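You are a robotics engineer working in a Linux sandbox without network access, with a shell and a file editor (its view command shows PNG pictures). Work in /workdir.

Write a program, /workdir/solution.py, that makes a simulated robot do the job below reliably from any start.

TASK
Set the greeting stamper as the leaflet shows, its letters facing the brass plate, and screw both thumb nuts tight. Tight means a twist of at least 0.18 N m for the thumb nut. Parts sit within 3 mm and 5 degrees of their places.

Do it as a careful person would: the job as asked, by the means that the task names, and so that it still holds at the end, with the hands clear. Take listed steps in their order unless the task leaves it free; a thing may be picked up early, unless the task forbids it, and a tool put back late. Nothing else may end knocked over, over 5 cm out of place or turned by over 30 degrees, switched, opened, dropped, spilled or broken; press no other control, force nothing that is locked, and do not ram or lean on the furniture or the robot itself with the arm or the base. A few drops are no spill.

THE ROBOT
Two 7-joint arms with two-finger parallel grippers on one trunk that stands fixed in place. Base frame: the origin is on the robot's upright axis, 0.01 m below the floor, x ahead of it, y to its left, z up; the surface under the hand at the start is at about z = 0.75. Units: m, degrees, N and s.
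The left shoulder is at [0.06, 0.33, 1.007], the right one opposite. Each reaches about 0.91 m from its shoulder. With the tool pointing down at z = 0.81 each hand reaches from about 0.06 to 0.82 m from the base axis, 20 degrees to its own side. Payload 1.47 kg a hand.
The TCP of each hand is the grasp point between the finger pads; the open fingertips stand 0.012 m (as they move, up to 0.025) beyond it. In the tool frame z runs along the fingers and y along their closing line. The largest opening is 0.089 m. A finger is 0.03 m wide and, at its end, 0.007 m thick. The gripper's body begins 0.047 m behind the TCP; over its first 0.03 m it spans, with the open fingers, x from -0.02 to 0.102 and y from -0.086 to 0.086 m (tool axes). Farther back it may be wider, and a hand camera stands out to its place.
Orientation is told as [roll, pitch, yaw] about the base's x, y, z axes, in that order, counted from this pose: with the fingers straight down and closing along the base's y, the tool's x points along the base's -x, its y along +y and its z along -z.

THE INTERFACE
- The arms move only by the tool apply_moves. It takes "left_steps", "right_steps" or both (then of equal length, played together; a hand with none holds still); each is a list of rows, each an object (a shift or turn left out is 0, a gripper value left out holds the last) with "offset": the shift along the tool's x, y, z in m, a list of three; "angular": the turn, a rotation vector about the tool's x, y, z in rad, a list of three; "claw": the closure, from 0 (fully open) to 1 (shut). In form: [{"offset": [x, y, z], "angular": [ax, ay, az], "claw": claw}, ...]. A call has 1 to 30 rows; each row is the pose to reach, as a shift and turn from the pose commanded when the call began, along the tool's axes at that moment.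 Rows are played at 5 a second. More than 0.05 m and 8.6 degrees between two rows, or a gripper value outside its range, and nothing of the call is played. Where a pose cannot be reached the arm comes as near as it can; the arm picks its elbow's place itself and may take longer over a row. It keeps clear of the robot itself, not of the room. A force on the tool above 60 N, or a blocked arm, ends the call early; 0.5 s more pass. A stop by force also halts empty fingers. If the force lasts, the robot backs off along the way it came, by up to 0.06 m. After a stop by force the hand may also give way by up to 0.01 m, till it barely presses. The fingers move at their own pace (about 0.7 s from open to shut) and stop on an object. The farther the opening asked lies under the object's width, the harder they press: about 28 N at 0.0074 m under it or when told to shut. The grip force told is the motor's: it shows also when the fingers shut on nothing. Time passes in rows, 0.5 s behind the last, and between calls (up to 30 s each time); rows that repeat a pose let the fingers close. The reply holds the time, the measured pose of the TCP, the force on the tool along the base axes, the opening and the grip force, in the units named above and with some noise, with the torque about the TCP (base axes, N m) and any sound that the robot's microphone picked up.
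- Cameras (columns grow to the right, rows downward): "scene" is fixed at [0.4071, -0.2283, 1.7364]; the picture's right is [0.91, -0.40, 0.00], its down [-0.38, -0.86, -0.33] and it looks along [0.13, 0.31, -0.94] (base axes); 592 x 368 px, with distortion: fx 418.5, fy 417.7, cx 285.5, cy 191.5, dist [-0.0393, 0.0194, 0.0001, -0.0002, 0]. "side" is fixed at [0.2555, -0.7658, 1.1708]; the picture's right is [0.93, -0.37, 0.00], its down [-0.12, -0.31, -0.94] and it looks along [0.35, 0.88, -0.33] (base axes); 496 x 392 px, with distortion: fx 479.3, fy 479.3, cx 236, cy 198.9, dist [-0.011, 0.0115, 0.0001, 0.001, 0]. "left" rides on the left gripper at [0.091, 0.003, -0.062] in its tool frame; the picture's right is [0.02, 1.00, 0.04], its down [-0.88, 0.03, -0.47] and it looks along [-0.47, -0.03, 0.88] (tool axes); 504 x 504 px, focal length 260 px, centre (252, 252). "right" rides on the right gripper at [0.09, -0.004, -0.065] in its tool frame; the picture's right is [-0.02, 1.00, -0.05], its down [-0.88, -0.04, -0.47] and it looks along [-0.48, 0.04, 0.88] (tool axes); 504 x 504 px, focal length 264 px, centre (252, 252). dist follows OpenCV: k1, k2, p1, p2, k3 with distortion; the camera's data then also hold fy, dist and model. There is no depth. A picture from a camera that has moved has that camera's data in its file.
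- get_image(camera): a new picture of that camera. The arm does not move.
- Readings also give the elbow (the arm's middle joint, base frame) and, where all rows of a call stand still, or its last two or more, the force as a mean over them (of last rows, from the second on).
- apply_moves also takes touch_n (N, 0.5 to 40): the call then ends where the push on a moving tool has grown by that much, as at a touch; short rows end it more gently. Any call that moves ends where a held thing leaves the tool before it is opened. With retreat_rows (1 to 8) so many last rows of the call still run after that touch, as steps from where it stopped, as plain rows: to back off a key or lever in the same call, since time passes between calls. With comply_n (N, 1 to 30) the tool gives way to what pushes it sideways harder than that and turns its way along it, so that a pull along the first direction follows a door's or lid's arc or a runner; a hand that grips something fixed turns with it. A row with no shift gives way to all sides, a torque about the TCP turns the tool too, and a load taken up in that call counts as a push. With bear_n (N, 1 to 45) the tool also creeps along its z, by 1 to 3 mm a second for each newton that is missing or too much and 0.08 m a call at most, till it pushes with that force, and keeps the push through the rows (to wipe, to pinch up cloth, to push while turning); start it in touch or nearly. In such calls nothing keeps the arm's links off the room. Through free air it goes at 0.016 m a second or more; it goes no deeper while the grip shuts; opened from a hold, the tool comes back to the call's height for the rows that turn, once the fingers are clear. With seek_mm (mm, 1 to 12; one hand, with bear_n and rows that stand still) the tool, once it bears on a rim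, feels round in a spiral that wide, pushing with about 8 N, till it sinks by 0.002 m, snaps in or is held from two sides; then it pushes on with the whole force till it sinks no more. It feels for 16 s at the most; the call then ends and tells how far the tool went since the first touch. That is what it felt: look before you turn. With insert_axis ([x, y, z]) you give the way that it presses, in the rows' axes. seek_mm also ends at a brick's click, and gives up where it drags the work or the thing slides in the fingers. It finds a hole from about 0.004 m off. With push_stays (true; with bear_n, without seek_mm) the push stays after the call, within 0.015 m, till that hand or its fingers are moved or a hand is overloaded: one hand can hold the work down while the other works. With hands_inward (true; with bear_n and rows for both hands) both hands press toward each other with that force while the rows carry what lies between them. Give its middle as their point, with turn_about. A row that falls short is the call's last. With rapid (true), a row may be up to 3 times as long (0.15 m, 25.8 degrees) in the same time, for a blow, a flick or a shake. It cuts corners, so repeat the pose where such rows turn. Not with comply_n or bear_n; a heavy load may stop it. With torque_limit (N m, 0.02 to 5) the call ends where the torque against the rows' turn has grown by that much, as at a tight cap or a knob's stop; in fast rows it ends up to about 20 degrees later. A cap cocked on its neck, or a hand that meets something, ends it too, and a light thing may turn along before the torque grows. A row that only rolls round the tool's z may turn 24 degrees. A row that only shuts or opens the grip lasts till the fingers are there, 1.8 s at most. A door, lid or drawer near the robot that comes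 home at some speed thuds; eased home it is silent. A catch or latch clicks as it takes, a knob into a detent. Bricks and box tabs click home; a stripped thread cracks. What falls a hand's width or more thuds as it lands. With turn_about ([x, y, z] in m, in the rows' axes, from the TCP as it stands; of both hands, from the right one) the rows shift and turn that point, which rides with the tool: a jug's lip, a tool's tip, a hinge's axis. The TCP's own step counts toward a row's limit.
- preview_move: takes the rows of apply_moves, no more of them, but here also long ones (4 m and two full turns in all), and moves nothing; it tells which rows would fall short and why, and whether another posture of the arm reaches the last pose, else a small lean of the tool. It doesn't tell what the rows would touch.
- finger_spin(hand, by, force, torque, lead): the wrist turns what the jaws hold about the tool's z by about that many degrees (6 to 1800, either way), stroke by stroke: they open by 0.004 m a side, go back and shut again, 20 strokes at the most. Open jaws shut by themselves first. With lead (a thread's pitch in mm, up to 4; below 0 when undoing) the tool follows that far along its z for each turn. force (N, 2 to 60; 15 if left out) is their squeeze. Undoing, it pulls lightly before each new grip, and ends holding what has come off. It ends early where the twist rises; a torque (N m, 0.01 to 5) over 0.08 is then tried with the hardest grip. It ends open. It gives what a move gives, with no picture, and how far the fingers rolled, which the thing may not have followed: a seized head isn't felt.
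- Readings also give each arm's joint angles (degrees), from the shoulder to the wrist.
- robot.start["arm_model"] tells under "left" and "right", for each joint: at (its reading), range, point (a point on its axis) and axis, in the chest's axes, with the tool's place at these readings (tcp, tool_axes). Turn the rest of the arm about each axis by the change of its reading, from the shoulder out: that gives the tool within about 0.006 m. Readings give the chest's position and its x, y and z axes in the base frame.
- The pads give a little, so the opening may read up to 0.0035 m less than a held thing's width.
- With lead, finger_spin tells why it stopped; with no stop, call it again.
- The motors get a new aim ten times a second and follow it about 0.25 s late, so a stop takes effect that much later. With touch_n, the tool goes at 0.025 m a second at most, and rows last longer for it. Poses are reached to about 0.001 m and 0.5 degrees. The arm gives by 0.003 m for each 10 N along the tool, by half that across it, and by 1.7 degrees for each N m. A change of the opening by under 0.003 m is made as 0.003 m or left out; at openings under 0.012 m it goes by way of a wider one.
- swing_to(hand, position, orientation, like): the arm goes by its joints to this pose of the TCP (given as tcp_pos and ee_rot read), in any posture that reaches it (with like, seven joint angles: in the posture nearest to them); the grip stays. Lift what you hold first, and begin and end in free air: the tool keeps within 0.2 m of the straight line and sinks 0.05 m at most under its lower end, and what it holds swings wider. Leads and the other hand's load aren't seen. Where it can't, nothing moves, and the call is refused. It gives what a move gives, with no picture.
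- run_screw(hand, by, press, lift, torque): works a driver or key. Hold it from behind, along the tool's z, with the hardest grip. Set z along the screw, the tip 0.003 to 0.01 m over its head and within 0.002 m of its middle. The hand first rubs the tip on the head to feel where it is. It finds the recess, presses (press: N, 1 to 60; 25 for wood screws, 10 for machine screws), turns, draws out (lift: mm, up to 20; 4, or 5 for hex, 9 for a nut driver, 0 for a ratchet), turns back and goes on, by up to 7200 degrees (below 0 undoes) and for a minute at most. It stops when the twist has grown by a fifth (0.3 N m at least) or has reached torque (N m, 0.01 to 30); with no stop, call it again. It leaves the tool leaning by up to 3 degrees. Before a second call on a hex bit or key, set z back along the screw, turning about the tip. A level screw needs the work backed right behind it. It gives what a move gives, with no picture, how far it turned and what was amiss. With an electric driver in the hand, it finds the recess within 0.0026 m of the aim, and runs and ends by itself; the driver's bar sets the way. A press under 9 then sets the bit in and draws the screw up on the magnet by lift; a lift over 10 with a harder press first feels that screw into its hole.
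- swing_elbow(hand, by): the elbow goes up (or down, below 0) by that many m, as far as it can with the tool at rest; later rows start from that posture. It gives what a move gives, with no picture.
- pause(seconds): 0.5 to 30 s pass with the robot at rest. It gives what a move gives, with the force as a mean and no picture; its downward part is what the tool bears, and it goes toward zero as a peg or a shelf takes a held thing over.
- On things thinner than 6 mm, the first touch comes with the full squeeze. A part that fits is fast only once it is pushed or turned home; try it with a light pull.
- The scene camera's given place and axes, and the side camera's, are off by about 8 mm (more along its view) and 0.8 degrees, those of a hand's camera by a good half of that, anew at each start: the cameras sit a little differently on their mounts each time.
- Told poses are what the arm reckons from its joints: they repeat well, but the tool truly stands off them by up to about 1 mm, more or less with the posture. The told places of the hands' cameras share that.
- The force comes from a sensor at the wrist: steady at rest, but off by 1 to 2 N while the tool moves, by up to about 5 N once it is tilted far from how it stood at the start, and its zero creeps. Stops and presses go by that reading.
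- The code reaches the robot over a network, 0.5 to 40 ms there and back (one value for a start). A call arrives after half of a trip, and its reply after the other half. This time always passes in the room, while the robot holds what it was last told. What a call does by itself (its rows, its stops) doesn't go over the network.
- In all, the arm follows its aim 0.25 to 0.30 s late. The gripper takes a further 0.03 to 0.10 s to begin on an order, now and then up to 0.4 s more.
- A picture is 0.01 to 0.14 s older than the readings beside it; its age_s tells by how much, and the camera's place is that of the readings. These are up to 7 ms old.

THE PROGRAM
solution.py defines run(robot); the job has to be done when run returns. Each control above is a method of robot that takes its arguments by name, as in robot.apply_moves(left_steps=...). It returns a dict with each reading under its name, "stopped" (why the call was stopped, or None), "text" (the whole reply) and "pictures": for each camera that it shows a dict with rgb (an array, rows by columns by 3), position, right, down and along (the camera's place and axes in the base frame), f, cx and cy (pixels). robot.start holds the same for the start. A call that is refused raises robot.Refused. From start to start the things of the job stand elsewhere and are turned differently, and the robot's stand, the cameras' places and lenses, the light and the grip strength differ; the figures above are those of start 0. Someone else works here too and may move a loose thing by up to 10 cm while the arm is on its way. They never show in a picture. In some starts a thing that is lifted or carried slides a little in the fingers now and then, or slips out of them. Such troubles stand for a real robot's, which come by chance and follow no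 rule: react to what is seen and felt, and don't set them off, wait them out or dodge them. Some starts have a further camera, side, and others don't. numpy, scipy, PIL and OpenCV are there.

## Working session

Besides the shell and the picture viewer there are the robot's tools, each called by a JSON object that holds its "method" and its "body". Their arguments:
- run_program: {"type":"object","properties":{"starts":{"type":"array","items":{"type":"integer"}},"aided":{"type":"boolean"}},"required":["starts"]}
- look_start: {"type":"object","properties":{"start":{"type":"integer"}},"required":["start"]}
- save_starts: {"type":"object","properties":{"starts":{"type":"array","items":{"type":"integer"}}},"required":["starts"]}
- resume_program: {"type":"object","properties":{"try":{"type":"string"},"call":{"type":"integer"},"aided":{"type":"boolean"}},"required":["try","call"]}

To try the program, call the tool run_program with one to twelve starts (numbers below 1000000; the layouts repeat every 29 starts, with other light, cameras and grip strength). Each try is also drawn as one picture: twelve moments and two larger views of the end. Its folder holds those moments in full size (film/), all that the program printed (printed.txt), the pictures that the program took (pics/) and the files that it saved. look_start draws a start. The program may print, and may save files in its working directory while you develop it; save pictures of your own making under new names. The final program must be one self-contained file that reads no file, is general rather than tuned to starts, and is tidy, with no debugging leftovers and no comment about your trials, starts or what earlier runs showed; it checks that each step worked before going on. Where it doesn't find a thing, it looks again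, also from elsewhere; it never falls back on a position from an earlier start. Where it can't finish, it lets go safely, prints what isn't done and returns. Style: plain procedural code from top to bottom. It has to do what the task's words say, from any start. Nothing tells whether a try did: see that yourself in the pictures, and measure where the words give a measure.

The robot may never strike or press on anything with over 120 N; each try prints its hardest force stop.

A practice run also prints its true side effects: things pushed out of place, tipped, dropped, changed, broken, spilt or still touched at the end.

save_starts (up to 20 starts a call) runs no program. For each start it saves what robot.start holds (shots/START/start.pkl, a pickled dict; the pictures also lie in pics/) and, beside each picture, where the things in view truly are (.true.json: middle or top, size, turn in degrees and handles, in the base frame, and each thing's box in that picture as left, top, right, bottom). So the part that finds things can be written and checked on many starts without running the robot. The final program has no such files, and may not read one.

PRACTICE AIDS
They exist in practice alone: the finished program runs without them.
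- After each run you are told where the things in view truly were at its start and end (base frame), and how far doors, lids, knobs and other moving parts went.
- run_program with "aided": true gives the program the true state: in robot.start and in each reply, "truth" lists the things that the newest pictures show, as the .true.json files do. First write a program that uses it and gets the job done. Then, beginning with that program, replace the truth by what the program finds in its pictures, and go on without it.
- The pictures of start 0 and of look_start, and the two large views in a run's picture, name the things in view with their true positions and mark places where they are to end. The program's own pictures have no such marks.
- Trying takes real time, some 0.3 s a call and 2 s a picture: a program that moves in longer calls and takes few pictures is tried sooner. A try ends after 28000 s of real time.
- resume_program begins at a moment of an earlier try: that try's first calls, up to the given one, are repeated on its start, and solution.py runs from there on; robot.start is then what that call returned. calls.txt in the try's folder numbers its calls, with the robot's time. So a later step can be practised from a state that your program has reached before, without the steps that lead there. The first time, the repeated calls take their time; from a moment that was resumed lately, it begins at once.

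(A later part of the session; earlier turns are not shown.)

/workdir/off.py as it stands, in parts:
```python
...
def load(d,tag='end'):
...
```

```bash
cd /workdir && cat src/p5b.py src/p6.py
```

```text
# ---------------------------------------------------------------- turning the nuts
# Twists are in N m. The frame is so light that it would turn along, so the other hand holds it.

THREAD_PITCH = 1.0
STROKE, SHORT_STROKE = 150, 14
BEAR_DOWN = 1.5
SNUG, TIGHT, TIGHTEN_TO = 0.12, 0.18, 0.28


def rolled_from(job, hand, start):
    """How far the tool has turned clockwise from this pose."""
    return (bearing((inv(start) @ job["aim"][hand])[:3, 0]) + 60) % 360 - 60


def stroke(job, hand, start, goal, step, **options):
    """Turn the held nut along its thread to this angle from the start pose. Returns why it stopped, or None."""
    angle = rolled_from(job, hand, start)
    poses = [start @ turn(z=a) @ shift(z=BEAR_DOWN + THREAD_PITCH * a / 360)
             for a in np.linspace(angle, goal, 2 + int(abs(goal - angle) / step))]
    return play(job, hand, poses, pressing=True, **options)


def start_thread(job, hand):
    """Give a nut that was just set on its stud a first twist, so that it stays on."""
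    start = job["aim"][hand]
    room = 150 + SIDE[hand] * (posture(job, hand, start)[3] - 180)
    stroke(job, hand, start, min(STROKE, room), 19, torque_limit=TIGHT)
    play(job, hand, [job["aim"][hand] @ shift(z=-BEAR_DOWN)])


def wind_back(job, hand, start):
    """Let go of the nut, roll back to the start pose and grip again. Returns the twist read with nothing held."""
    play(job, hand, [job["aim"][hand] @ shift(z=-BEAR_DOWN)] * 2, job["grip_width"] + 2 * FINGER_GAP)
    play(job, hand, [start @ turn(z=a) for a in np.linspace(rolled_from(job, hand, start), 0, 9)] + [start] * 2)
    idle = job["reply"][hand + "_moment"][2]
    set_opening(job, hand, job["grip_width"] - 12)
    return idle


def turns_left(job, name):
    """How many turns the nut still stands above the level cover."""
    return (job["fitted"][name][2, 3] - NUT_SEAT * job["scale"]) / THREAD_PITCH


def spin_nut(job, hand, name, turns):
    """Screw the held nut on until it is tight, by so many turns at the most. Returns the greatest twist that it bore.

    Near the cover it goes on in short strokes, until the twist is ample or grows no more because the pads slip.
    """
    start, remaining, twists, finished = job["aim"][hand], 360 * turns, [0.0], False
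    while not finished and remaining > SHORT_STROKE:
        idle, goal = wind_back(job, hand, start), min(STROKE, remaining)
        if max(twists[-5:]) < SNUG and turns_left(job, name) > 0.9:
            stroke(job, hand, start, goal - SHORT_STROKE, 19, torque_limit=TIGHT)
        while not finished and rolled_from(job, hand, start) < goal - SHORT_STROKE / 2:
            blocked = stroke(job, hand, start, rolled_from(job, hand, start) + SHORT_STROKE, 5.5)
            twists.append(job["reply"][hand + "_moment"][2] - idle)
            slipping = max(twists) >= TIGHT and np.argmax(twists) < len(twists) - 20
            finished = blocked or slipping or twists[-1] >= TIGHTEN_TO or not still_held(job, hand)
        angle = rolled_from(job, hand, start)
        sinking = shift(z=-THREAD_PITCH * np.clip(turns_left(job, name), 0, angle / 360))
        start, job["fitted"][name], remaining = sinking @ start, sinking @ job["fitted"][name], remaining - goal
    return max(twists)


def screw_down(job, name, turns):
    """Hold the frame's far end with one hand and screw the nut on with the other. Returns the twist that it bore."""
    hand, twist = nearer_hand(job, job["parts"][name][:3, 3]), 0.0
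    _, grip, width = frame_grip(job, 180 * (job["fitted"][name][0, 3] > 0), 76, 45)
    if not pick(job, OTHER[hand], "frame", grip, width):
        confirm_frame(job)
        return twist
    pose, (_, grip, width) = job["parts"][name], grips_for(job, name)[0]
    tool = upright_tool(job, hand, apply(pose, grip[:3, 3]) + UP, WOUND_BACK[hand])
    if pick(job, hand, name, inv(pose) @ tool, width):
        twist = spin_nut(job, hand, name, turns)
        let_go(job, hand)
    park(job, hand)
    let_go(job, OTHER[hand])
    return twist


# ---------------------------------------------------------------- the job

def begin(robot):
    start = robot.start
    job = {"robot": robot, "reply": start, "scale": 1.0, "board_top": 750.0, "parts": {}, "fitted": {}, "held": {},
           "grey": dict.fromkeys(SIDE, np.full(3, 115.0)), "hue_shift": dict.fromkeys(SIDE, 0.0), "finger_sights": {},
           "told_camera": {}, "shoulder": {}, "examined": set(), "tried": {}, "twists": dict.fromkeys(NUTS, 0.0)}
    job["aim"] = {hand: tool_pose(job, hand) for hand in SIDE}
    for hand in SIDE:
        picture = robot.get_image(camera=hand)["pictures"][hand]
        job["told_camera"][hand] = inv(job["aim"][hand]) @ told_camera(picture)
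        job["shoulder"][hand] = 1000 * (np.array(start["chest position"]) + start["arm_model"][hand]["point"][0])
    job["camera"] = dict(job["told_camera"])
    update_furniture(job)
    return job


def study_table(job):
    """Calibrate the cameras and find the board, the frame, the leaflet and, roughly, the loose parts."""
    views = []
    for hand in SIDE:
        park(job, hand)
        seen = survey(job, hand)
        set_opening(job, hand, 0)
        shut = take_view(job, hand)
        set_opening(job, hand, FULL_OPENING)
        if not calibrate_on_fingers(job, hand, seen + [shut]):
            return False
        views += seen
    if not find_board(job, views):
        return False
    job["parts"], job["scale"] = {}, 1.0
    fits = [calibrate_on_frame(job, views, rough, (15, 12, 21, 0, 0, 4, 8), (3, 3, 3, 1, 1, 2, 4))
            for rough in likely_poses(job, views, "frame")[:4]]
    quality, findings = max(fits, key=lambda fit: fit[0], default=(0.0, {}))
    if quality < 0.6:
        return False
    job.update(findings)
    if not find_board(job, views) or not find_leaflet(job, views):
        return False
    update_furniture(job)
    tune_hues(job, views)
    note_loose_parts(job, views)
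    return True


def study_frame(job):
    """Look all round the frame with each hand that reaches it, to refine the cameras' seats and the parts' scale."""
    middle, quality = middle_of(job, "frame", job["parts"]["frame"]), 0.0
    for hand in sorted(SIDE, key=lambda hand: hand == nearer_hand(job, middle)):
        for views in views_around(job, middle, 100, [hand]):
            if len(views) == 3:
                quality, findings = calibrate_on_frame(job, views, job["parts"]["frame"],
                                                       (30, 7.5, 8, 0, 0, 1, 3), (1.5, 1.5, 2, 1, 1, 1, 1.5))
                job.update(findings if quality > 0.7 else {})
    update_furniture(job)
    return quality > 0.7


def find_plate(job):
    """Tell on which long side of the frame the brass plate is, and turn the frame's axes to match."""
    pose = job["parts"]["frame"]
    views = [view for side in (-1, 1) for view in view_facing(job, pose[:3, 3], side * pose[:3, 1], 85)]
    if len(views) < 2 or not refit_frame(job, views):
        return False
    poses = [job["parts"]["frame"] @ turn(z=yaw) for yaw in (0, 180)]
    scores = [plate_score(job, views, pose) for pose in poses]
    put(job, "frame", poses[np.argmax(scores)])
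    return np.ptp(scores) > 0.08


def confirm_frame(job):
    """Make sure of the frame's pose, seeking it anew if it has been moved."""
    frame = job["parts"]["frame"]
    views = view_facing(job, frame[:3, 3], -frame[:3, 1], 130)
    return refit_frame(job, views, 10) or (locate(job, "frame") and find_plate(job))


def stretch_to(job, frame):
    """How far from the nearer shoulder the farthest of the frame's pockets and studs lies."""
    seats = apply(frame, [(x * job["scale"], 0, 0) for x in POCKETS + STUDS])
    return np.min([norm((seats - job["shoulder"][hand])[:, :2], axis=1) for hand in SIDE], 0).max()


def slide_frame(job, target):
    """Grip the frame's base and slide it to the target, or part of the way. True if it is found there afterwards."""
    frame = job["parts"]["frame"]
    grips = [frame_grip(job, *way) for way in itertools.product((0, 180), range(-76, 77, 38), range(-45, 46, 15))]
    options = sorted(free_grips(job, "frame", frame, grips), key=lambda option: option[0])
    solids = other_solids(job, "frame", *job["fitted"]) + job["furniture"]
    way, swing = (target - frame)[:3, 3], bearing((inv(frame) @ target)[:3, 0])
    count = 2 + int(max(norm(way) / 3, abs(swing) / 2))
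    route = [shift(*way * t) @ frame @ turn(z=swing * t) for t in np.linspace(0, 1, count)]
    for length, (_, hand, grip, width) in itertools.product((count, count // 2 + 1, count // 4 + 1), options):
        if all(room_for(job, hand, pose @ grip, width, solids) for pose in route[length - 1::-4]):
            if pick(job, hand, "frame", grip, width):
                lifted = shift(z=1) @ job["aim"][hand] @ inv(frame @ grip)
                poses = [lifted @ pose @ grip for pose in route[:length]]
                play(job, hand, poses + [shift(z=-1) @ poses[-1]], touch_n=15)
                let_go(job, hand)
            break
    return confirm_frame(job)


def shift_frame(job, away_from=None):
    """Slide the frame along a free way to where it is in easy reach, and away from a part if one is named."""
    frame = job["parts"]["frame"]
    outline = surface_points(solids_of(job, "frame", frame)[:1], 9)
    solids = other_solids(job, "frame", *job["fitted"])
    shunned = solids_of(job, away_from, job["parts"][away_from]) if away_from else []
    ways = sorted(trial_grid((160, 160, 0), (8, 8, 1)), key=lambda way: (
        norm(way) + 3 * max(stretch_to(job, shift(*way) @ frame), 688) - 4 * clearance(outline + way, shunned)))
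    for way in ways:
        if (board_margin(job, outline + way).min() > 0
                and all(clearance(outline + way * t, solids) > 12 * t for t in (1, 0.6, 0.3))):
            return slide_frame(job, shift(*way) @ frame)
    return False


def draw_nearer(job):
    """Bring the frame to where the hands can work upright all over it."""
    for _ in range(4):
        if stretch_to(job, job["parts"]["frame"]) < 702 or not shift_frame(job):
            return


def make_room(job, name):
    """Move the nearest part that can be moved away from one that no hand can get at."""
    outline = surface_points(solids_of(job, name, job["parts"][name]), 9)
    gaps = {other: clearance(outline, solids_of(job, other, pose)) for other, pose in job["parts"].items()
            if other != name and other not in job["fitted"]}
    for other in sorted((other for other in gaps if gaps[other] < 35), key=gaps.get):
        if other == "frame":
            if confirm_frame(job) and shift_frame(job, name):
                return
        elif locate(job, other):
            plan = choose_grip(job, other, np.eye(4), straight=False)
            if plan:
                job["examined"].discard(other)
                if pick(job, plan[0], other, *plan[1:]):
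                    rise(job, plan[0], 25)
                    set_aside(job, plan[0], np.eye(4))
                locate(job, other)
                return


def centre_frame(job):
    """Slide the frame to lie crosswise before the robot, so that each hand has one end to itself."""
    for _ in range(5):
        frame = job["parts"]["frame"]
        places = [shift(x, 0, frame[2, 3]) @ turn(z=np.copysign(90, frame[1, 0])) for x in range(600, 700, 5)]
        ends = [(-100, 0, 0), (100, 0, 0)]
        target = max(places, key=lambda pose: min(board_margin(job, apply(pose, ends)).min(), 50))
        distance, angle = apart(frame, target)
        if distance < 20 and angle < 10:
            return True
        if not slide_frame(job, target):
            return False
    return False


def read_order(job):
    for hand, pose in leaflet_viewpoints(job):
        for view in look_from(job, hand, pose):
            order = read_leaflet(job, view)
            if order:
                return order
    return None


def fit_in(job, name, seat):
    """Bring a part to its seat, regrasping on the way as need be. True once it is seen there."""
    rim = FRAME_TOP + BLOCK_SEAT if name in BLOCKS else STUD_TOP
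    for _ in range(20):
        if name not in job["examined"] and not locate(job, name):
            return False
        if is_seated(job, name, seat):
            return True
        job["examined"].discard(name)
        draw_nearer(job)
        plan = choose_grip(job, name, seat)
        if plan is None:
            make_room(job, name)
        if plan is None or not pick(job, plan[0], name, *plan[1:]):
            continue
        hand = plan[0]
        if rise(job, hand, 25) or not insert(job, hand, seat, rim * job["scale"] - seat[2, 3]):
            set_aside(job, hand, seat)
            continue
        if name in NUTS:
            start_thread(job, hand)
        let_go(job, hand)
        if is_seated(job, name, seat, [hand]):
            return True
        confirm_frame(job)
    return False


def tighten_nuts(job, nuts):
    """Tighten the nuts in turn until both hold. One alone would tip the cover up, so the other goes down first."""
    for _ in range(4):
        if turns_left(job, nuts[0]) > 1.7 and centre_frame(job):
            screw_down(job, nuts[0], turns_left(job, nuts[0]) - 1.1)
            is_seated(job, nuts[0], job["fitted"][nuts[0]])
    for count, name in enumerate(nuts[::-1] * 4):
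        if (count < 4 or job["twists"][name] < TIGHT + 0.02) and centre_frame(job):
            job["twists"][name] = max(job["twists"][name], screw_down(job, name, max(turns_left(job, name), 0) + 3))
    return min(job["twists"].values()) >= TIGHT


def assemble(job):
    """Do the job step by step. Returns what could not be done, or None."""
    if not any(study_table(job) and study_frame(job) and find_plate(job) for _ in range(3)):
        return "the frame and its brass plate were not found"
    order = read_order(job)
    if not order:
        return "the leaflet could not be read"
    for name in sorted(set(job["parts"]) - {"frame"}, key=lambda name: job["parts"][name][1, 3]):
        locate(job, name)
    seats = [(x, 0, BLOCK_SEAT) for x in POCKETS] + [(0, 0, COVER_SEAT)]
    for name, seat in zip(order + ["cover"], seats):
        if not fit_in(job, name, shift(*np.array(seat) * job["scale"])):
            return f"the {name} is not in its place"
    nuts = sorted(NUTS, key=lambda name: job["parts"].get(name, DOWN)[1, 3] * job["parts"]["frame"][1, 0])
    for name, x in zip(nuts, STUDS):
        if not fit_in(job, name, shift(x * job["scale"], 0, THREAD_START * job["scale"])):
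            return f"the {name} is not on its stud"
    if not tighten_nuts(job, nuts):
        return "the nuts are not both tight"
    for name in NUTS:
        if not is_seated(job, name, job["fitted"][name]) or turns_left(job, name) > 2:
            return f"the {name} was not seen to sit on the cover"
    return None


def run(robot):
    job = begin(robot)
    try:
        undone = assemble(job)
    except robot.Refused as refusal:
        undone = f"a move was refused ({refusal})"
    for hand in sorted(SIDE, key=lambda hand: held_by(job, hand) == "frame"):
        if held_by(job, hand) in ("frame", *job["fitted"]):
            let_go(job, hand)
        elif held_by(job, hand):
            set_aside(job, hand, np.eye(4))
        park(job, hand)
    if undone:
        print(f"Not done: {undone}. In place: {', '.join(job['fitted']) or 'nothing'}.")
    else:
        print("The stamper is set. The nuts bore {:.2f} and {:.2f} N m.".format(*job["twists"].values()))
```

```bash
cd /workdir && cat runs/058_start*/calls.txt | cut -d' ' -f4- | sort | uniq -c; cat runs/058_start74/pics/011_left.json; echo; ls runs/058_start74/pics/*.png | xargs -n1 basename | tr '\n' ' '; sed -n 1,400p src/p5.py | sed -n 150,320p
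```

```text
   7363 apply_moves
   1146 get_image
   1122 pause
     64 swing_elbow
     70 swing_to
{"position": [0.4366, 0.2109, 1.0736], "right": [-0.5738, 0.8176, 0.0487], "down": [0.7399, 0.4918, 0.4589], "along": [0.3512, 0.2994, -0.8872], "f": 217.7, "cx": 252.0, "cy": 252.0, "age_s": 0.023}
000_left.png 000_right.png 000_scene.png 000_side.png 001_left.png 002_right.png 011_left.png 014_left.png 018_left.png 021_left.png 025_left.png 031_right.png 035_right.png 038_right.png 042_right.png 045_right.png 051_right.png 055_right.png 059_right.png 068_left.png 072_left.png 075_left.png 079_left.png 083_left.png 086_left.png 090_left.png 095_right.png 098_right.png 102_right.png 105_right.png 109_right.png 112_right.png 118_left.png 122_left.png 125_left.png 129_left.png 132_left.png 136_left.png 139_left.png 143_left.png 146_left.png 149_left.png 153_left.png 156_left.png 159_left.png 168_left.png 173_left.png 183_left.png 190_right.png 212_left.png 215_left.png 219_left.png 222_left.png 231_left.png 235_left.png 244_left.png 248_left.png 256_left.png 260_left.png 270_left.png 273_left.png 282_left.png 286_left.png 296_left.png 300_left.png 310_left.png 314_left.png 323_left.png 326_left.png 335_left.png 339_left.png 348_left.png 353_right.png 361_right.png 365_right.png 377_right.png 380_right.png 398_left.png 401_left.png 404_left.png 413_left.png 417_left.png 428_left.png 432_left.png 447_right.png 453_left.png 460_right.png 532_right.png 535_right.png 543_left.png 692_left.png 700_right.png 801_right.png 809_left.png 868_left.png 876_right.png 927_left.png 933_right.png     options = sorted(free_grips(job, name, pose, grips_for(job, name)), key=lambda option: option[0])
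    plans = []
    for cost, hand, grip, width in options if straight else ():
        if plans and cost > min(plan[0] for plan in plans):
            break
        entry = best_entry(job, hand, name, seat, grip, width)
        if entry:
            plans.append((cost + entry[1], hand, grip, width))
    if not plans:
        spots = free_spots(job, name, seat)
        for cost, hand, grip, width in options:
            stop = best_stop(job, hand, name, grip, width, spots)
            if stop:
                plans.append((cost + stop[0], hand, grip, width))
                if stop[1][2, 2] > 0.9 and len(plans) >= 6:
                    break
    return min(plans, key=lambda plan: plan[0])[1:] if plans else None


# ---------------------------------------------------------------- handling the parts

def creep(job, hand, target, step, force=4):
    """Move slowly until the target or a touch. Returns how far short of the target the tool stopped."""
    glide(job, hand, target, step=step, touch_n=force)
    return apart(tool_pose(job, hand), target)[0]


def let_go(job, hand):
    """Open the fingers a little, draw them back along their length and open them fully."""
    set_opening(job, hand, opening_of(job, hand) + 2 * FINGER_GAP)
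    if hand in job["held"]:
        name, in_hand = job["held"].pop(hand)
        put(job, name, tool_pose(job, hand) @ in_hand)
    glide(job, hand, job["aim"][hand] @ shift(z=-30), step=6)
    rise(job, hand, max(job["board_top"] + 125 - job["aim"][hand][2, 3], 10))
    set_opening(job, hand, FULL_OPENING)


def pick(job, hand, name, grip, width):
    """Look at the part once more from close by, then go down and grip it. True if the fingers hold it."""
    pose = job["parts"][name]
    job["tried"].setdefault(name, []).append(pose @ grip)
    views = look_from(job, hand, pose @ grip @ shift(z=-APPROACH))
    yaw_range = 0 if name in NUTS else 3
    if views:
        pose, quality = fit_part(job, views, name, pose, (3, 3, 0, 0, 0, yaw_range), (3, 3, 0.3, 0, 0, yaw_range))
    if not views or quality < 0.42:
        return False
    put(job, name, pose)
    set_opening(job, hand, width + 2 * FINGER_GAP)
    glide(job, hand, pose @ grip @ shift(z=-25), step=8)
    if creep(job, hand, pose @ grip, 2.5) > 2.5:
        glide(job, hand, job["aim"][hand] @ shift(z=-APPROACH), step=10)
        set_opening(job, hand, FULL_OPENING)
        return False
    if not -5 < set_opening(job, hand, max(width - 12, 0)) - width < 2:
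        set_opening(job, hand, width + FINGER_GAP)
        let_go(job, hand)
        return False
    in_hand = inv(tool_pose(job, hand)) @ pose
    centring = shift(y=-apply(in_hand, grip[:3, 3])[1])
    job["held"][hand], job["grip_width"] = (name, moved_to(inv(grip), (centring @ in_hand)[:3, 3])), width
    return True


def still_held(job, hand):
    return opening_of(job, hand) > job["grip_width"] - 7


def check_hold(job, hand, view):
    """Measure how the part sits in the fingers; the cover swivels on its knob. False if it has slid or is gone."""
    name, in_hand = job["held"][hand]
    expected, axes = view["tool"] @ in_hand, view["tool"] @ shift(*middle_of(job, name, in_hand))
    if name == "cover":
        expected, _ = fit_part(job, [view], name, expected, (0, 0, 0, 0, 0, 15), (0, 0, 0, 0, 0, 15), expected)
    spread = np.array([0.5, 0.1, 0.1, 0.2, 0.2, 1 if name == "cover" else 0.3])
    pose, quality = fit_part(job, [view], name, expected, (0,) * 6, spread, axes)
    slid, slid_quality = fit_part(job, [view], name, expected, (0, 0, 12, 0, 0, 0), spread + [0, 0, 12, 0, 0, 0], axes)
    has_slid = slid_quality > max(quality, 0.45) and apart(expected, slid)[0] > 2
    if has_slid or quality > 0.45:
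        job["parts"][name] = slid if has_slid else pose
        job["held"][hand] = name, inv(view["tool"]) @ job["parts"][name]
    return quality > 0.45 and not has_slid and still_held(job, hand)


def refit_frame(job, views, reach=4):
    """Update the frame's pose from new views. False if it isn't near where it was."""
    pose = moved_to(job["parts"]["frame"], [*job["parts"]["frame"][:2, 3], job["board_top"]])
    pose, quality = fit_part(job, views, "frame", pose, (reach, reach, 0, 0, 0, reach * 0.7), (10, 10, 1, 0, 0, 10))
    if quality > 0.45:
        put(job, "frame", pose)
    return quality > 0.45


def set_aside(job, hand, seat):
    """Set the held part down on a free spot from which it can be taken anew."""
    name, in_hand = job["held"][hand]
    stop = best_stop(job, hand, name, inv(in_hand), job["grip_width"], free_spots(job, name, seat))
    if stop and still_held(job, hand):
        tool = stop[1] @ inv(in_hand)
        if travel(job, hand, shift(z=60) @ tool) and creep(job, hand, shift(z=8) @ tool, 5) < 2:
            creep(job, hand, shift(z=-3) @ tool, 1)
    let_go(job, hand)


def line_up(job, hand, seat, height):
    """Hover with the held part over its seat and look at both. Returns the tool pose that seats it, or None."""
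    name, looked = held_by(job, hand), False
    for _ in range(4):
        grip = inv(job["held"][hand][1])
        entry = best_entry(job, hand, name, seat, grip, job["grip_width"])
        if entry is None or looked:
            return entry and entry[0] @ grip
        hover = shift(z=height) @ entry[0] @ grip
        if norm((hover - job["aim"][hand])[:2, 3]) < 10 and hover[2, 3] < job["aim"][hand][2, 3] + 3:
            glide(job, hand, moved_to(hover, np.r_[hover[:2, 3], job["aim"][hand][2, 3]]))
            arrived = not glide(job, hand, hover, step=8)
        else:
            arrived = travel(job, hand, hover)
        view = take_view(job, hand)
        if not (check_hold(job, hand, view) and arrived):
            break
        looked = refit_frame(job, [view])
        if not looked and not confirm_frame(job):
            break
    return None


def insert(job, hand, seat, depth):
    """Lower the held part this deep into its seat, feeling for it where it lands on the rim. True if it is home."""
    high = job["board_top"] + 70 - apply(job["parts"]["frame"], seat[:3, 3])[2]
    if line_up(job, hand, seat, max(high, depth + 20)) is None:
        return False
    for _ in range(4):
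        tool = line_up(job, hand, seat, depth + 5)
        if tool is None:
            return False
        glide(job, hand, shift(z=depth + 3) @ tool, step=1)
        creep(job, hand, shift(z=-1.5) @ tool, min(depth / 4, 1.2), force=10)
        if tool_pose(job, hand)[2, 3] > tool[2, 3] + 3 and still_held(job, hand):
            play(job, hand, [job["aim"][hand]] * 3, bear_n=8, seek_mm=3, insert_axis=(-tool[2, :3]).tolist())
        if tool_pose(job, hand)[2, 3] < tool[2, 3] + 3 and still_held(job, hand):
            return True
        rise(job, hand, tool[2, 3] + depth + 5 - job["aim"][hand][2, 3])
    return False


def is_seated(job, name, seat, hands=SIDE):
    """Look from the plate's side whether the part sits in its seat, and a block with its letter to the front.

    If so, it is noted as fitted: a nut at the height at which it is seen on its stud.
    """
    pose = job["parts"][name]
    if apart(pose, job["parts"]["frame"] @ seat)[0] > 8:
        return False
    views = view_facing(job, middle_of(job, name, pose), -job["parts"]["frame"][:3, 1], 75, hands)
    if not views or not refit_frame(job, views, 6):
        return False
    wanted, travel_range = min(seats_for(job, name, seat), key=lambda other: apart(other, pose)[1]), 2 * (name in NUTS)
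    pose, quality = fit_part(job, views, name, wanted, (0, 0, travel_range, 0, 0, 0), (1, 0.3, 2, 1, 1, 1),
                             moved_to(job["parts"]["frame"], wanted[:3, 3]))
    distance, angle = apart(pose, wanted)
    faces_front = name not in BLOCKS or (lettering_misfit(job, views, name, pose)
                                         < min(lettering_misfit(job, views, name, pose @ turn(z=180)), 0.5))
    if quality < 0.45 or distance > 2 + travel_range or angle > 4 or not faces_front:
        return False
    job["fitted"][name] = shift(z=(pose - wanted)[2, 3] * (name in NUTS)) @ seat
    put(job, "frame", job["parts"]["frame"])
    return True
```

```bash
cd /workdir && cat > verify.py <<'E'
import glob, json, sys, cv2, numpy as np
run=sys.argv[1]
yaw=dict(zip(range(70,82),[71,73,97,-95,112,-93,90,-85,-81,-102,86,-70]))
rows=[]
for s in yaw:
    best=None; leaf=None
    files=sorted(glob.glob(f'runs/{run}_start{s}/pics/*.png'), key=lambda f:int(f.split('/')[-1].split('_')[0]))
    ydir=np.array([-np.sin(np.radians(yaw[s])),np.cos(np.radians(yaw[s])),0])
    for f in files[6:]:
        if 'scene' in f or 'side' in f: continue
        c=json.load(open(f[:-4]+'.json')); im=cv2.imread(f)
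        hsv=cv2.cvtColor(im,cv2.COLOR_BGR2HSV); h=hsv[...,0].astype(int)*2; ok=(hsv[...,1]>90)&(hsv[...,2]>40)
        masks=[ok&(h>90)&(h<170), ok&(h>195)&(h<240), ok&(h>255)&(h<310)]
        n=min(m.sum() for m in masks)
        if n<150: continue
        cs=np.array([np.median(np.argwhere(m),0) for m in masks])
        al=np.array(c['along'])
        if c['position'][2]<0.98 and al@ydir>0.3 and np.ptp(cs,axis=0).max()<200 and al[2]<-0.6:
            if best is None or n>best[0]: best=(n,f,cs.mean(0))
        if al[0]>0.5 and (leaf is None or al[2]>leaf[0]) and int(f.split('/')[-1].split('_')[0])<130: leaf=(al[2],f)
    a=cv2.imread(best[1]); y,x=np.clip(best[2].astype(int),[90,170],[414,334]); a=cv2.resize(a[y-90:y+90,x-170:x+170],(510,270),interpolation=cv2.INTER_CUBIC)
    l=cv2.imread(leaf[1])[40:310]
    cv2.putText(a,f'{s} {best[1].split("/")[-1]}',(4,18),0,0.55,(0,255,255),2)
    rows.append(np.hstack([l,a]))
for k in range(3): cv2.imwrite(f'/tmp/ver{k}.png',np.vstack(rows[4*k:4*k+4]))
E
python verify.py 058
```

```text
Traceback (most recent call last):
  File "/workdir/verify.py", line 22, in <module>
    l=cv2.imread(leaf[1])[40:310]
                 ~~~~^^^
TypeError: 'NoneType' object is not subscriptable
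```

View /tmp/ver0.png

```text
The path /tmp/ver0.png does not exist. Please provide a valid path.
```

```bash
cd /workdir && python - <<'E'
s=open('verify.py').read()
s=s.replace("        if n<150: continue\n","        al=np.array(c['along'])\n        if al[0]>0.3 and (leaf is None or al[2]>leaf[0]) and int(f.split('/')[-1].split('_')[0])<140: leaf=(al[2],f)\n        if n<150: continue\n")
s=s.replace("l=cv2.imread(leaf[1])[40:310]","l=cv2.imread(leaf[1])[100:370]")
open('verify.py','w').write(s)
E
python verify.py 058
```

```text
(no output)
```

View /tmp/ver0.png

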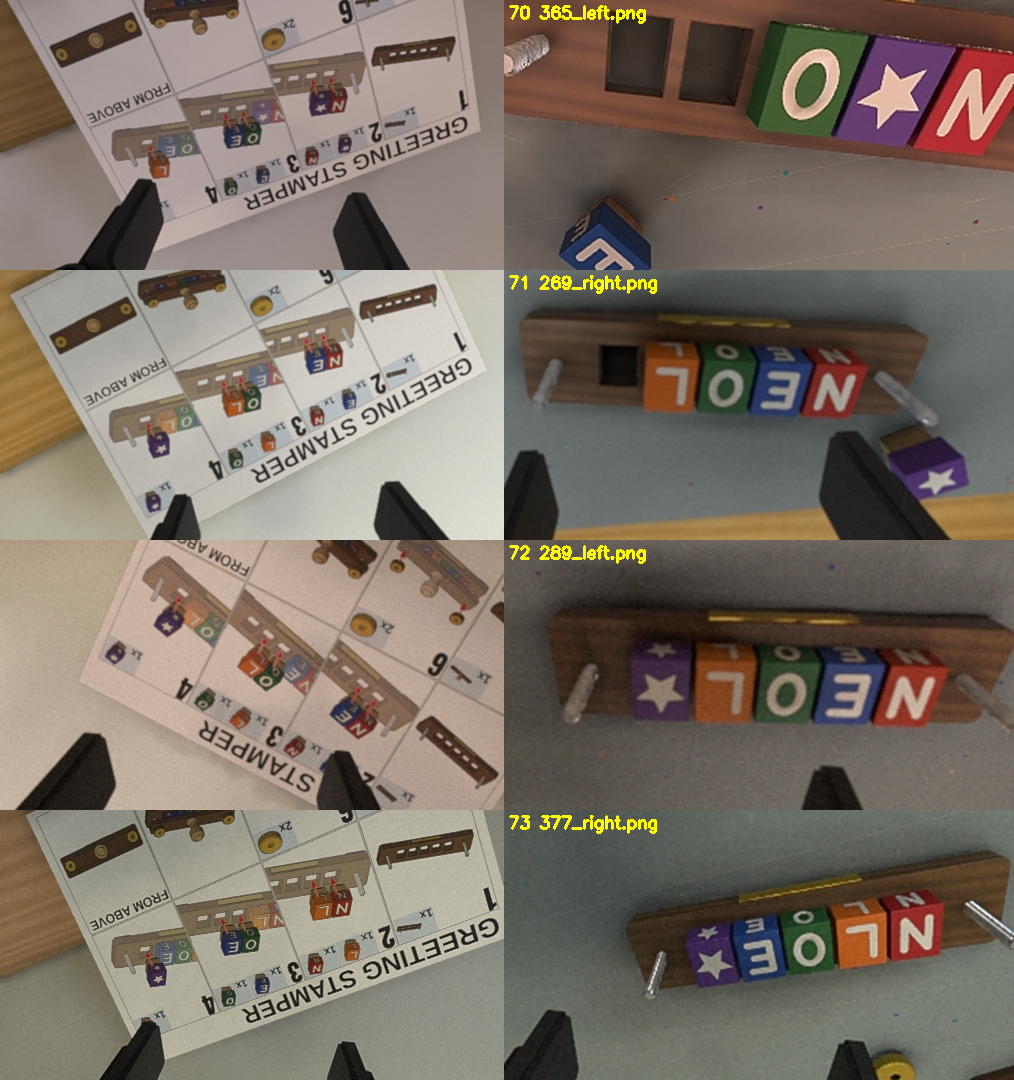

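View /tmp/ver1.png

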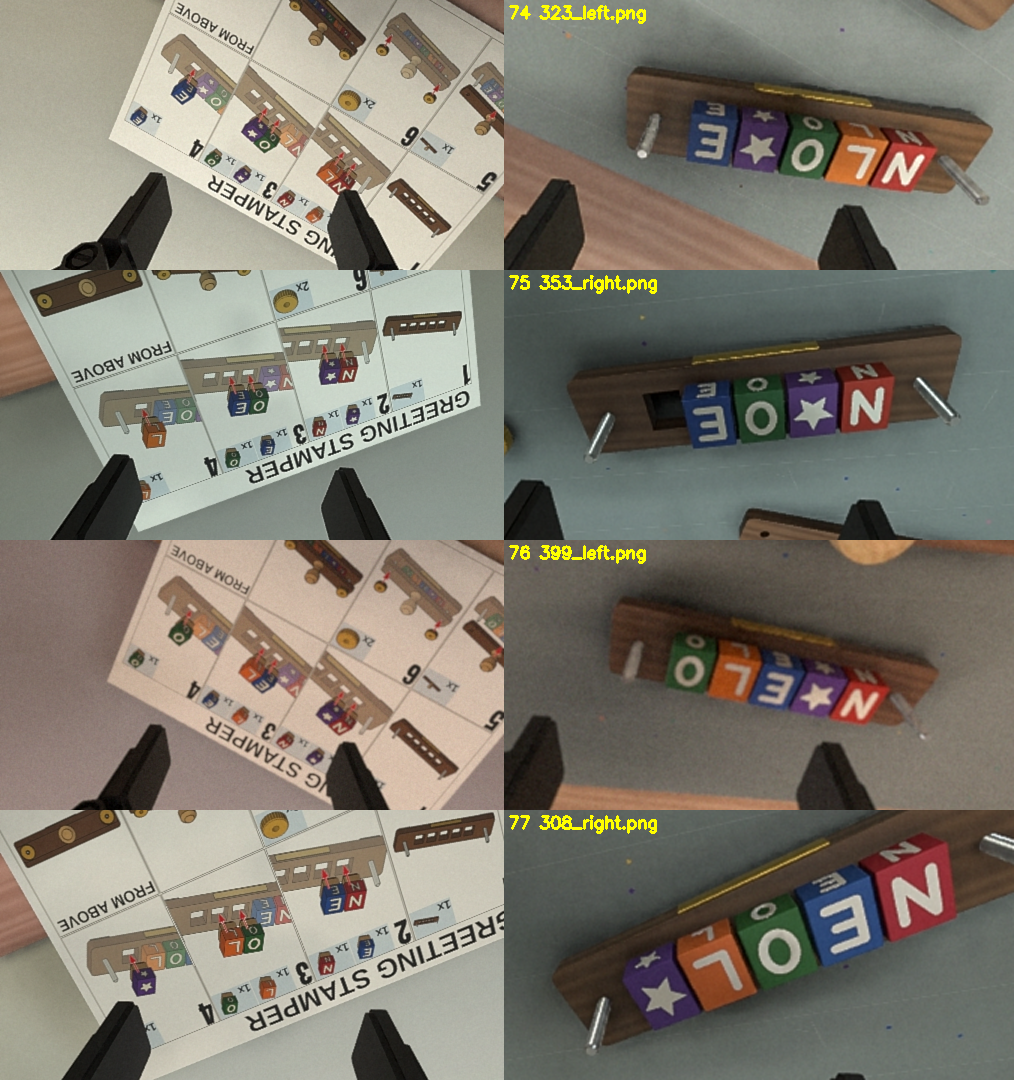

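View /tmp/ver2.png

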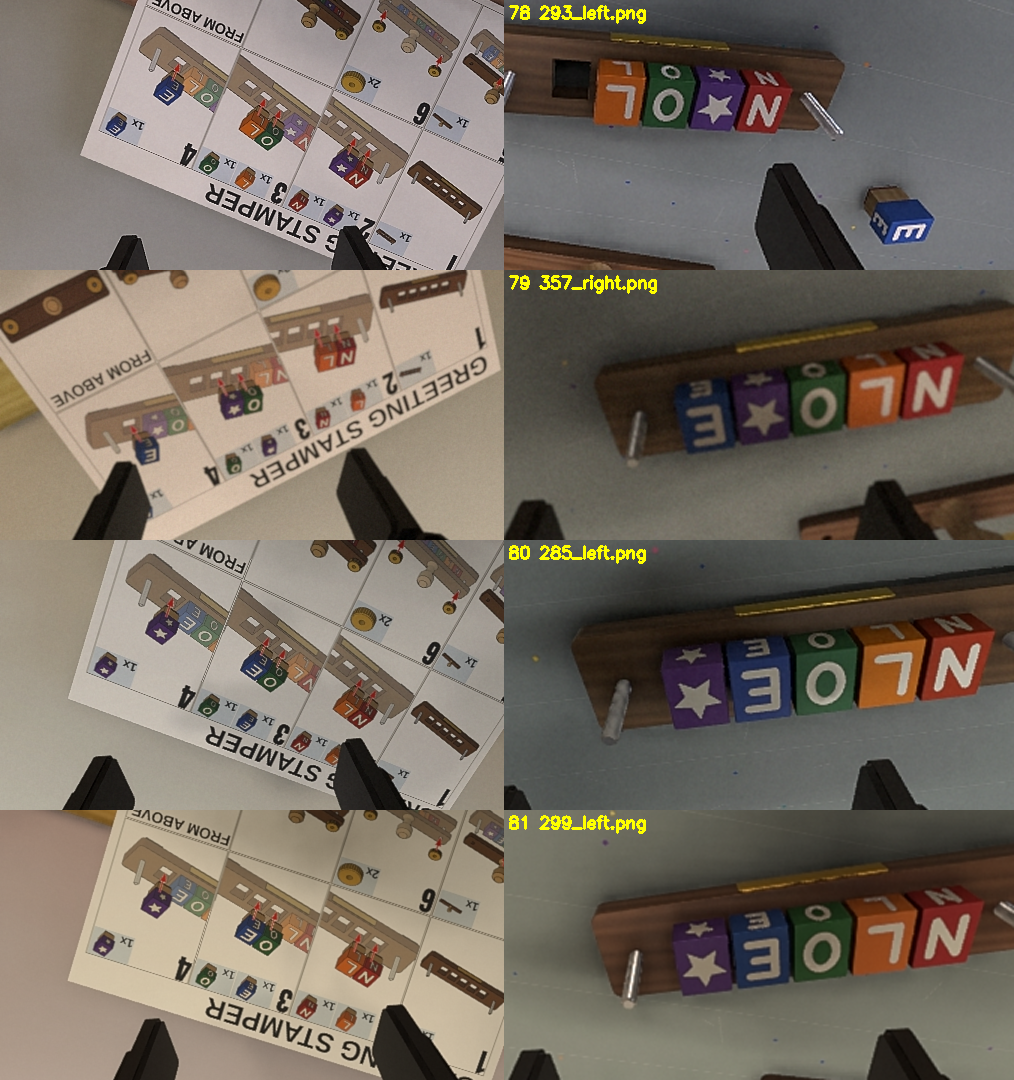

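```bash
cd /workdir; sed -n '/^def play/,/^def glide/p' solution.py; cat src/dev.py src/x2.py
```

```text
def play(job, hand, poses, opening=None, pressing=False, **options):
    """Send the tool through the poses. Returns why it stopped, or None. A pressing tool need not get there."""
    for first in range(0, len(poses), 30):
        batch = poses[first:first + 30]
        steps = [inv(job["aim"][hand]) @ pose for pose in batch]
        rows = [{"offset": (step[:3, 3] / 1000).tolist(), "angular": np.radians(rotation_vector(step)).tolist()}
                for step in steps]
        if opening is not None:
            rows[0]["claw"] = float(np.clip(1 - opening / FULL_OPENING, 0, 1))
        job["reply"] = job["robot"].apply_moves(**{hand + "_steps": rows}, **options)
        reached, stopped = tool_pose(job, hand), job["reply"]["stopped"]
        error = inv(batch[-1]) @ reached
        error = np.r_[error[:3, 3], rotation_vector(error)]
        # Small errors are mostly the joints' play; larger ones mean that the commanded pose was changed.
        if pressing and not stopped:
            error *= 0
        elif stopped or np.abs(error).max() > 3:
            error *= np.abs(error) > 0.7
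        else:
            error *= np.where(np.abs(error) > 1.2, 0.8, 0.1)
        job["aim"][hand] = batch[-1] @ nudge(error)
        if stopped or norm(error[:3]) > 6:
            return stopped or "fell short"
    return None


def glide(job, hand, target, opening=None, step=35, **options):
# ---- dev hooks
import re,sys,pickle,time,base64,zlib
np.set_printoptions(precision=2,suppress=True,linewidth=200)
DEV={'depth':0,'pics':0}
def brief(x):
    if isinstance(x,dict): return 'view%d'%x.get('n',-1) if 'image' in x else ''
    if isinstance(x,np.ndarray) and x.shape==(4,4):
        if x[2,2]<-0.3: l,y=lean_and_yaw(x@DOWN); t='v'
        else: l,y=lean_and_yaw(x); t='^'
        return '<%.1f %.1f %.1f %s%.1f,%.1f y%.1f>'%(*x[:3,3],t,l[0],l[1],y)
    if isinstance(x,(list,tuple)): return '('+' '.join(brief(y) for y in x[:7])+')'
    if isinstance(x,(float,np.floating)): return '%.2f'%x
    return str(x)[:90]
def traced_(): pass
_print=print;_log=open('log.txt','w')
def print(*a,**k):
    k['flush']=True;_print(*a,**k,file=_log)
    if str(a[0]).startswith(('Not done','The stamper','!')): _print(*a,**k)
def traced(name,nargs):
    f=globals()[name]
    def g(*a,**k):
        DEV['depth']+=1;t=time.process_time()
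        try: r=f(*a,**k)
        finally: DEV['depth']-=1
        job=a[0]
        if name=='fit_part' and sys._getframe(1).f_code.co_name=='refined': return r
        print('%4.0f'%job['reply'].get('clock',0)+' '*(1+DEV['depth'])+name,' '.join(brief(x) for x in a[1:1+nargs]),'->',brief(r),'[%.0fs]'%(time.process_time()-t) if time.process_time()-t>2 else '',EXTRA.get(name,lambda *a:'')(*a),flush=True)
        return r
    globals()[name]=g
EXTRA={'stroke':lambda job,hand,s,g:'%.0f '%g+brief(tool_pose(job,hand))+str(job['reply'][hand+'_force'])+str(job['reply'][hand+'_moment']),
 'creep':lambda job,hand,*a:brief(tool_pose(job,hand))+str(job['reply'][hand+'_force']),
 'check_hold':lambda job,hand,*a:brief(job['held'][hand][1])+' w%.1f'%opening_of(job,hand),
 'pick':lambda job,hand,*a:brief(job['held'].get(hand))+' w%.1f'%opening_of(job,hand),
 'examine':lambda job,name,*a:brief(job['parts'].get(name)),
 'calibrate_on_frame':lambda job,*a:'%.4f'%job['scale']}
for n_,k_ in dict(study_table=0,spin_nut=3,screw_down=2,slide_frame=1,confirm_frame=0,calibrate_on_frame=1,find_plate=0,plate_score=0,read_order=0,examine=2,locate=1,choose_grip=1,pick=2,creep=2,fit_any_pose=2,check_hold=0,fit_part=2,set_aside=1,make_room=1,insert=1,is_seated=2,fit_in=1).items():
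    if n_ in globals(): traced(n_,k_)
_tv=take_view
def take_view(job,hand):
    v=_tv(job,hand);DEV['pics']+=1;v['n']=DEV['pics'];DEV.setdefault('views',[]).append({k:x for k,x in v.items() if k!='image'});return v
_play=play
def play(job,hand,poses,opening=None,**o):
    r=_play(job,hand,poses,opening,**o)
    if 'seek_mm' in o: print('   feel_in ->',''.join(re.findall(r'first touch: (\[.*?\])',job['reply']['text'])).replace(' ','').replace('0.0','.'),(r or '')[25:90])
    elif r and 'as much as was asked' not in r: print('   STOP',hand,r[:150],brief(poses[-1]),brief(tool_pose(job,hand)),job['reply'][hand+'_joint angles'])
    for k in job['reply']:
        if 'sound' in k or 'heard' in k: print('   SOUND',job['reply'][k])
    return r
def checkpoint(job,tag):
    J={k:v for k,v in job.items() if k not in('robot','finger_sights')};J['reply']={k:v for k,v in J['reply'].items() if k!='pictures'};J['views']=DEV.get('views')
    pickle.dump(J,open(tag+'.pkl','wb'));print('CHECKPOINT',tag,job['reply'].get('clock'))
def restore(robot,blob):
    job=pickle.loads(zlib.decompress(base64.b64decode(blob)));job['robot']=robot;job['reply']=robot.pause(seconds=0.5);return job
def tell(job,hand,pic=True):
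    r=job['reply']
    print('  ',r['clock'],brief(tool_pose(job,hand)),'F',r[hand+'_force'],'M',r[hand+'_moment'],'w',r[hand+'_width'],r[hand+'_finger_force'],'j7',r[hand+'_joint angles'][6],'|',' / '.join(l for l in r['text'].split('\n') if not l.startswith(('left_','right_','chest','clock','truth')) and 'allow a turn' not in l)[:400])
    if pic:
        T=job['robot'].get_image(camera=hand).get('truth',[])
        print('     ',[(t['name'][-5:],t['centre'],t['yaw'],t.get('tilt')) for t in T if t['name'] in('stamper frame','thumb nut','stamper cover')])
_run=run;_begin=begin;_fit=fit_in;_stroke=stroke
def begin(robot):
    DEV['job']=_begin(robot);return DEV['job']
def fit_in(job,name,seat):
    checkpoint(job,name.split()[0]);return _fit(job,name,seat)
_ro=read_order
def read_order(job):
    job['order']=job.get('order') or _ro(job);return job['order']
_tn=tighten_nuts
def tighten_nuts(job,nuts):
    checkpoint(job,'nuts');return _tn(job,sorted(nuts,key=lambda n:job['fitted'][n][0,3]))
def stroke(job,hand,start,goal,step,**o):
    r=_stroke(job,hand,start,goal,step,**o)
    if step<10: print('~%.0f'%(100*job['reply'][hand+'_moment'][2]),end=' ')
    return r
def run(robot):
    try: _run(robot)
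    finally: checkpoint(DEV['job'],'end')

    L=open('log.txt').read()
    print('! set_aside',L.count('set_aside'),'examineF',len(re.findall(r'examine.*-> False',L)),'pickF',len(re.findall(r'pick.*-> False',L)),'feel',L.count('feel_in'),'STOP',L.count('STOP'),'room',L.count('make_room'),'tables',L.count('study_table'),'hue',[round(float(x)) for x in DEV['job']['hue_shift'].values()],''.join(x[0] for x in DEV['job'].get('order') or []))
```

```bash
cd /workdir && tail -n 60 runs/057_start62/log.txt | cut -c1-210 | head -40; grep -c . runs/057_start62/log.txt
```

```text
 752 fit_in first nut -> True [10s] 
CHECKPOINT nuts 751.5
 756   fit_part (view77) frame -> (<695.1 175.1 756.0 ^0.0,0.0 y96.8> 0.86)  
 762   creep left <686.2 250.0 783.0 v0.0,0.0 y-83.2> -> 0.35  <686.5 250.1 782.9 v-0.1,-0.0 y-83.5>[-0.3, 0.3, 0.1]
 763  pick left frame -> True  (frame <-75.4 0.3 27.0 v-0.0,0.0 y180.0>) w45.6
 788   fit_part (view78) frame -> (<615.4 -0.6 755.8 ^-0.0,0.0 y90.4> 0.84)  
 788  confirm_frame  -> True  
 788 slide_frame <615.0 0.0 755.9 ^-0.0,0.0 y90.0> -> True  
 797   fit_part (view79) frame -> (<616.0 -0.5 755.8 ^0.0,0.0 y90.4> 0.74)  
 802   creep left <615.3 91.1 787.4 v-45.0,-0.3 y90.4> -> 0.33  <615.2 91.4 787.6 v-45.0,-0.3 y90.4>[-0.6, 0.2, 0.2]
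 804  pick left frame -> True  (frame <42.6 -0.0 87.5 v-0.0,-45.0 y0.0>) w45.6
 809   fit_part (view80) second nut -> (<616.8 -77.8 804.4 ^0.0,-0.0 y90.4> 0.79)  
 814   creep right <616.8 -77.8 834.2 v0.0,-0.0 y-145.6> -> 0.83  <616.9 -78.3 833.6 v0.1,0.2 y-145.6>[-0.2, -0.1, 0.2]
 816  pick right second nut -> True  (second nut <0.4 0.1 29.7 v-0.0,0.0 y124.0>) w25.6
~3 ~2 ~2 ~3 ~2 ~1 ~2 ~3 ~2 ~2 ~-2 ~2 ~1 ~2  941  spin_nut right second nut 5.78 -> 0.04  
 962 screw_down second nut 5.78 -> 0.04  
 971  fit_part (view81) frame -> (<616.6 -1.3 755.8 ^-0.0,0.0 y90.4> 0.91)  
 971  fit_part (view81) second nut -> (<617.2 -78.6 798.1 ^0.0,0.1 y90.4> 0.87)  
 971 is_seated second nut <-77.4 0.0 42.9 ^-0.0,0.0 y0.0> -> True  
 978   fit_part (view82) frame -> (<615.7 -1.2 755.8 ^0.0,0.0 y90.2> 0.87)  
 984   creep right <616.1 -92.8 787.4 v45.0,0.2 y-89.8> -> 0.46  <616.3 -93.2 787.2 v44.9,0.6 y-89.6>[-0.3, 1.2, 0.2]
 985  pick right frame -> True  (frame <43.0 0.4 87.3 v0.0,-45.0 y180.0>) w45.6
 994   fit_part (view83) first nut -> (<614.7 77.2 803.8 ^-0.0,-0.0 y90.2> 0.77)  
 999   creep left <614.7 77.2 833.6 v-0.0,-0.0 y-64.6> -> 0.49  <615.1 77.4 833.4 v-0.0,-0.1 y-64.6>[-0.5, 0.3, -0.2]
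1000  pick left first nut -> True  (first nut <-0.0 -0.1 29.6 v-0.0,0.0 y-154.8>) w25.6
~1 ~2 ~0 ~-1 ~-3 ~0 ~1 ~0 ~0 ~-2 ~-1 ~0 ~0 ~-1 ~1 ~0 ~0 ~0 ~2 ~0 ~2 ~4 ~11 ~15 ~8 ~9 ~11 ~16 ~9 ~14 ~5 ~9 ~21 ~6 ~8 ~10 ~10 ~17 ~8 ~10 ~13 ~7 ~12 ~9 ~7 ~19 ~4 ~14 ~18 ~2 ~14 ~10 ~5 1192  spin_nut left first nut
1208 screw_down first nut 9.24 -> 0.22  
1218   fit_part (view84) frame -> (<616.0 0.1 755.7 ^0.0,0.0 y90.5> 0.91)  
1224   creep left <615.2 91.8 787.3 v-45.0,-0.4 y90.5> -> 0.55  <614.8 91.8 786.9 v-44.9,-0.2 y90.3>[-0.4, 0.5, -0.3]
1226  pick left frame -> True  (frame <42.9 -0.2 87.1 v-0.0,-45.0 y0.0>) w45.6
1232   fit_part (view85) second nut -> (<616.8 -77.9 798.0 ^0.0,-0.0 y90.5> 0.75)  
1237   creep right <616.8 -77.9 827.8 v0.0,-0.0 y-145.6> -> 0.57  <617.0 -77.5 827.5 v0.1,-0.1 y-145.5>[0.1, 0.4, -0.1]
1239  pick right second nut -> True  (second nut <-0.3 -0.1 29.7 v-0.0,0.0 y123.9>) w25.6
~3 ~3 ~3 ~4 ~8 ~6 ~9 ~12 ~8 ~9 ~7 ~14 ~15 ~9 ~19 ~12 ~13 ~14 ~18 ~4 ~15 ~21 ~13 ~9 ~17 ~8 ~18 ~7 ~12 ~19 ~3 ~12 ~15 ~6 ~11 ~7 ~10 ~21 ~2 ~15 ~18 ~9 1317  spin_nut right second nut 3.58 -> 0.22  
1336 screw_down second nut 3.58 -> 0.22  
1346   fit_part (view86) frame -> (<615.6 -1.1 755.6 ^0.0,0.0 y90.3> 0.90)  
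1351   creep right <616.2 -92.8 787.2 v45.0,0.3 y-89.7> -> 0.36  <616.1 -92.5 787.4 v44.9,0.2 y-89.9>[-0.4, 1.1, -0.2]
1352  pick right frame -> True  (frame <42.2 -0.4 87.1 v0.0,-45.0 y180.0>) w45.6
1361   fit_part (view87) first nut -> (<615.1 76.7 797.4 ^-0.0,-0.0 y90.3> 0.75)  
1366   creep left <615.1 76.7 827.2 v-0.0,-0.0 y-64.6> -> 0.16  <615.1 76.8 827.1 v0.1,0.0 y-64.6>[-0.4, 0.6, -0.4]
298
```

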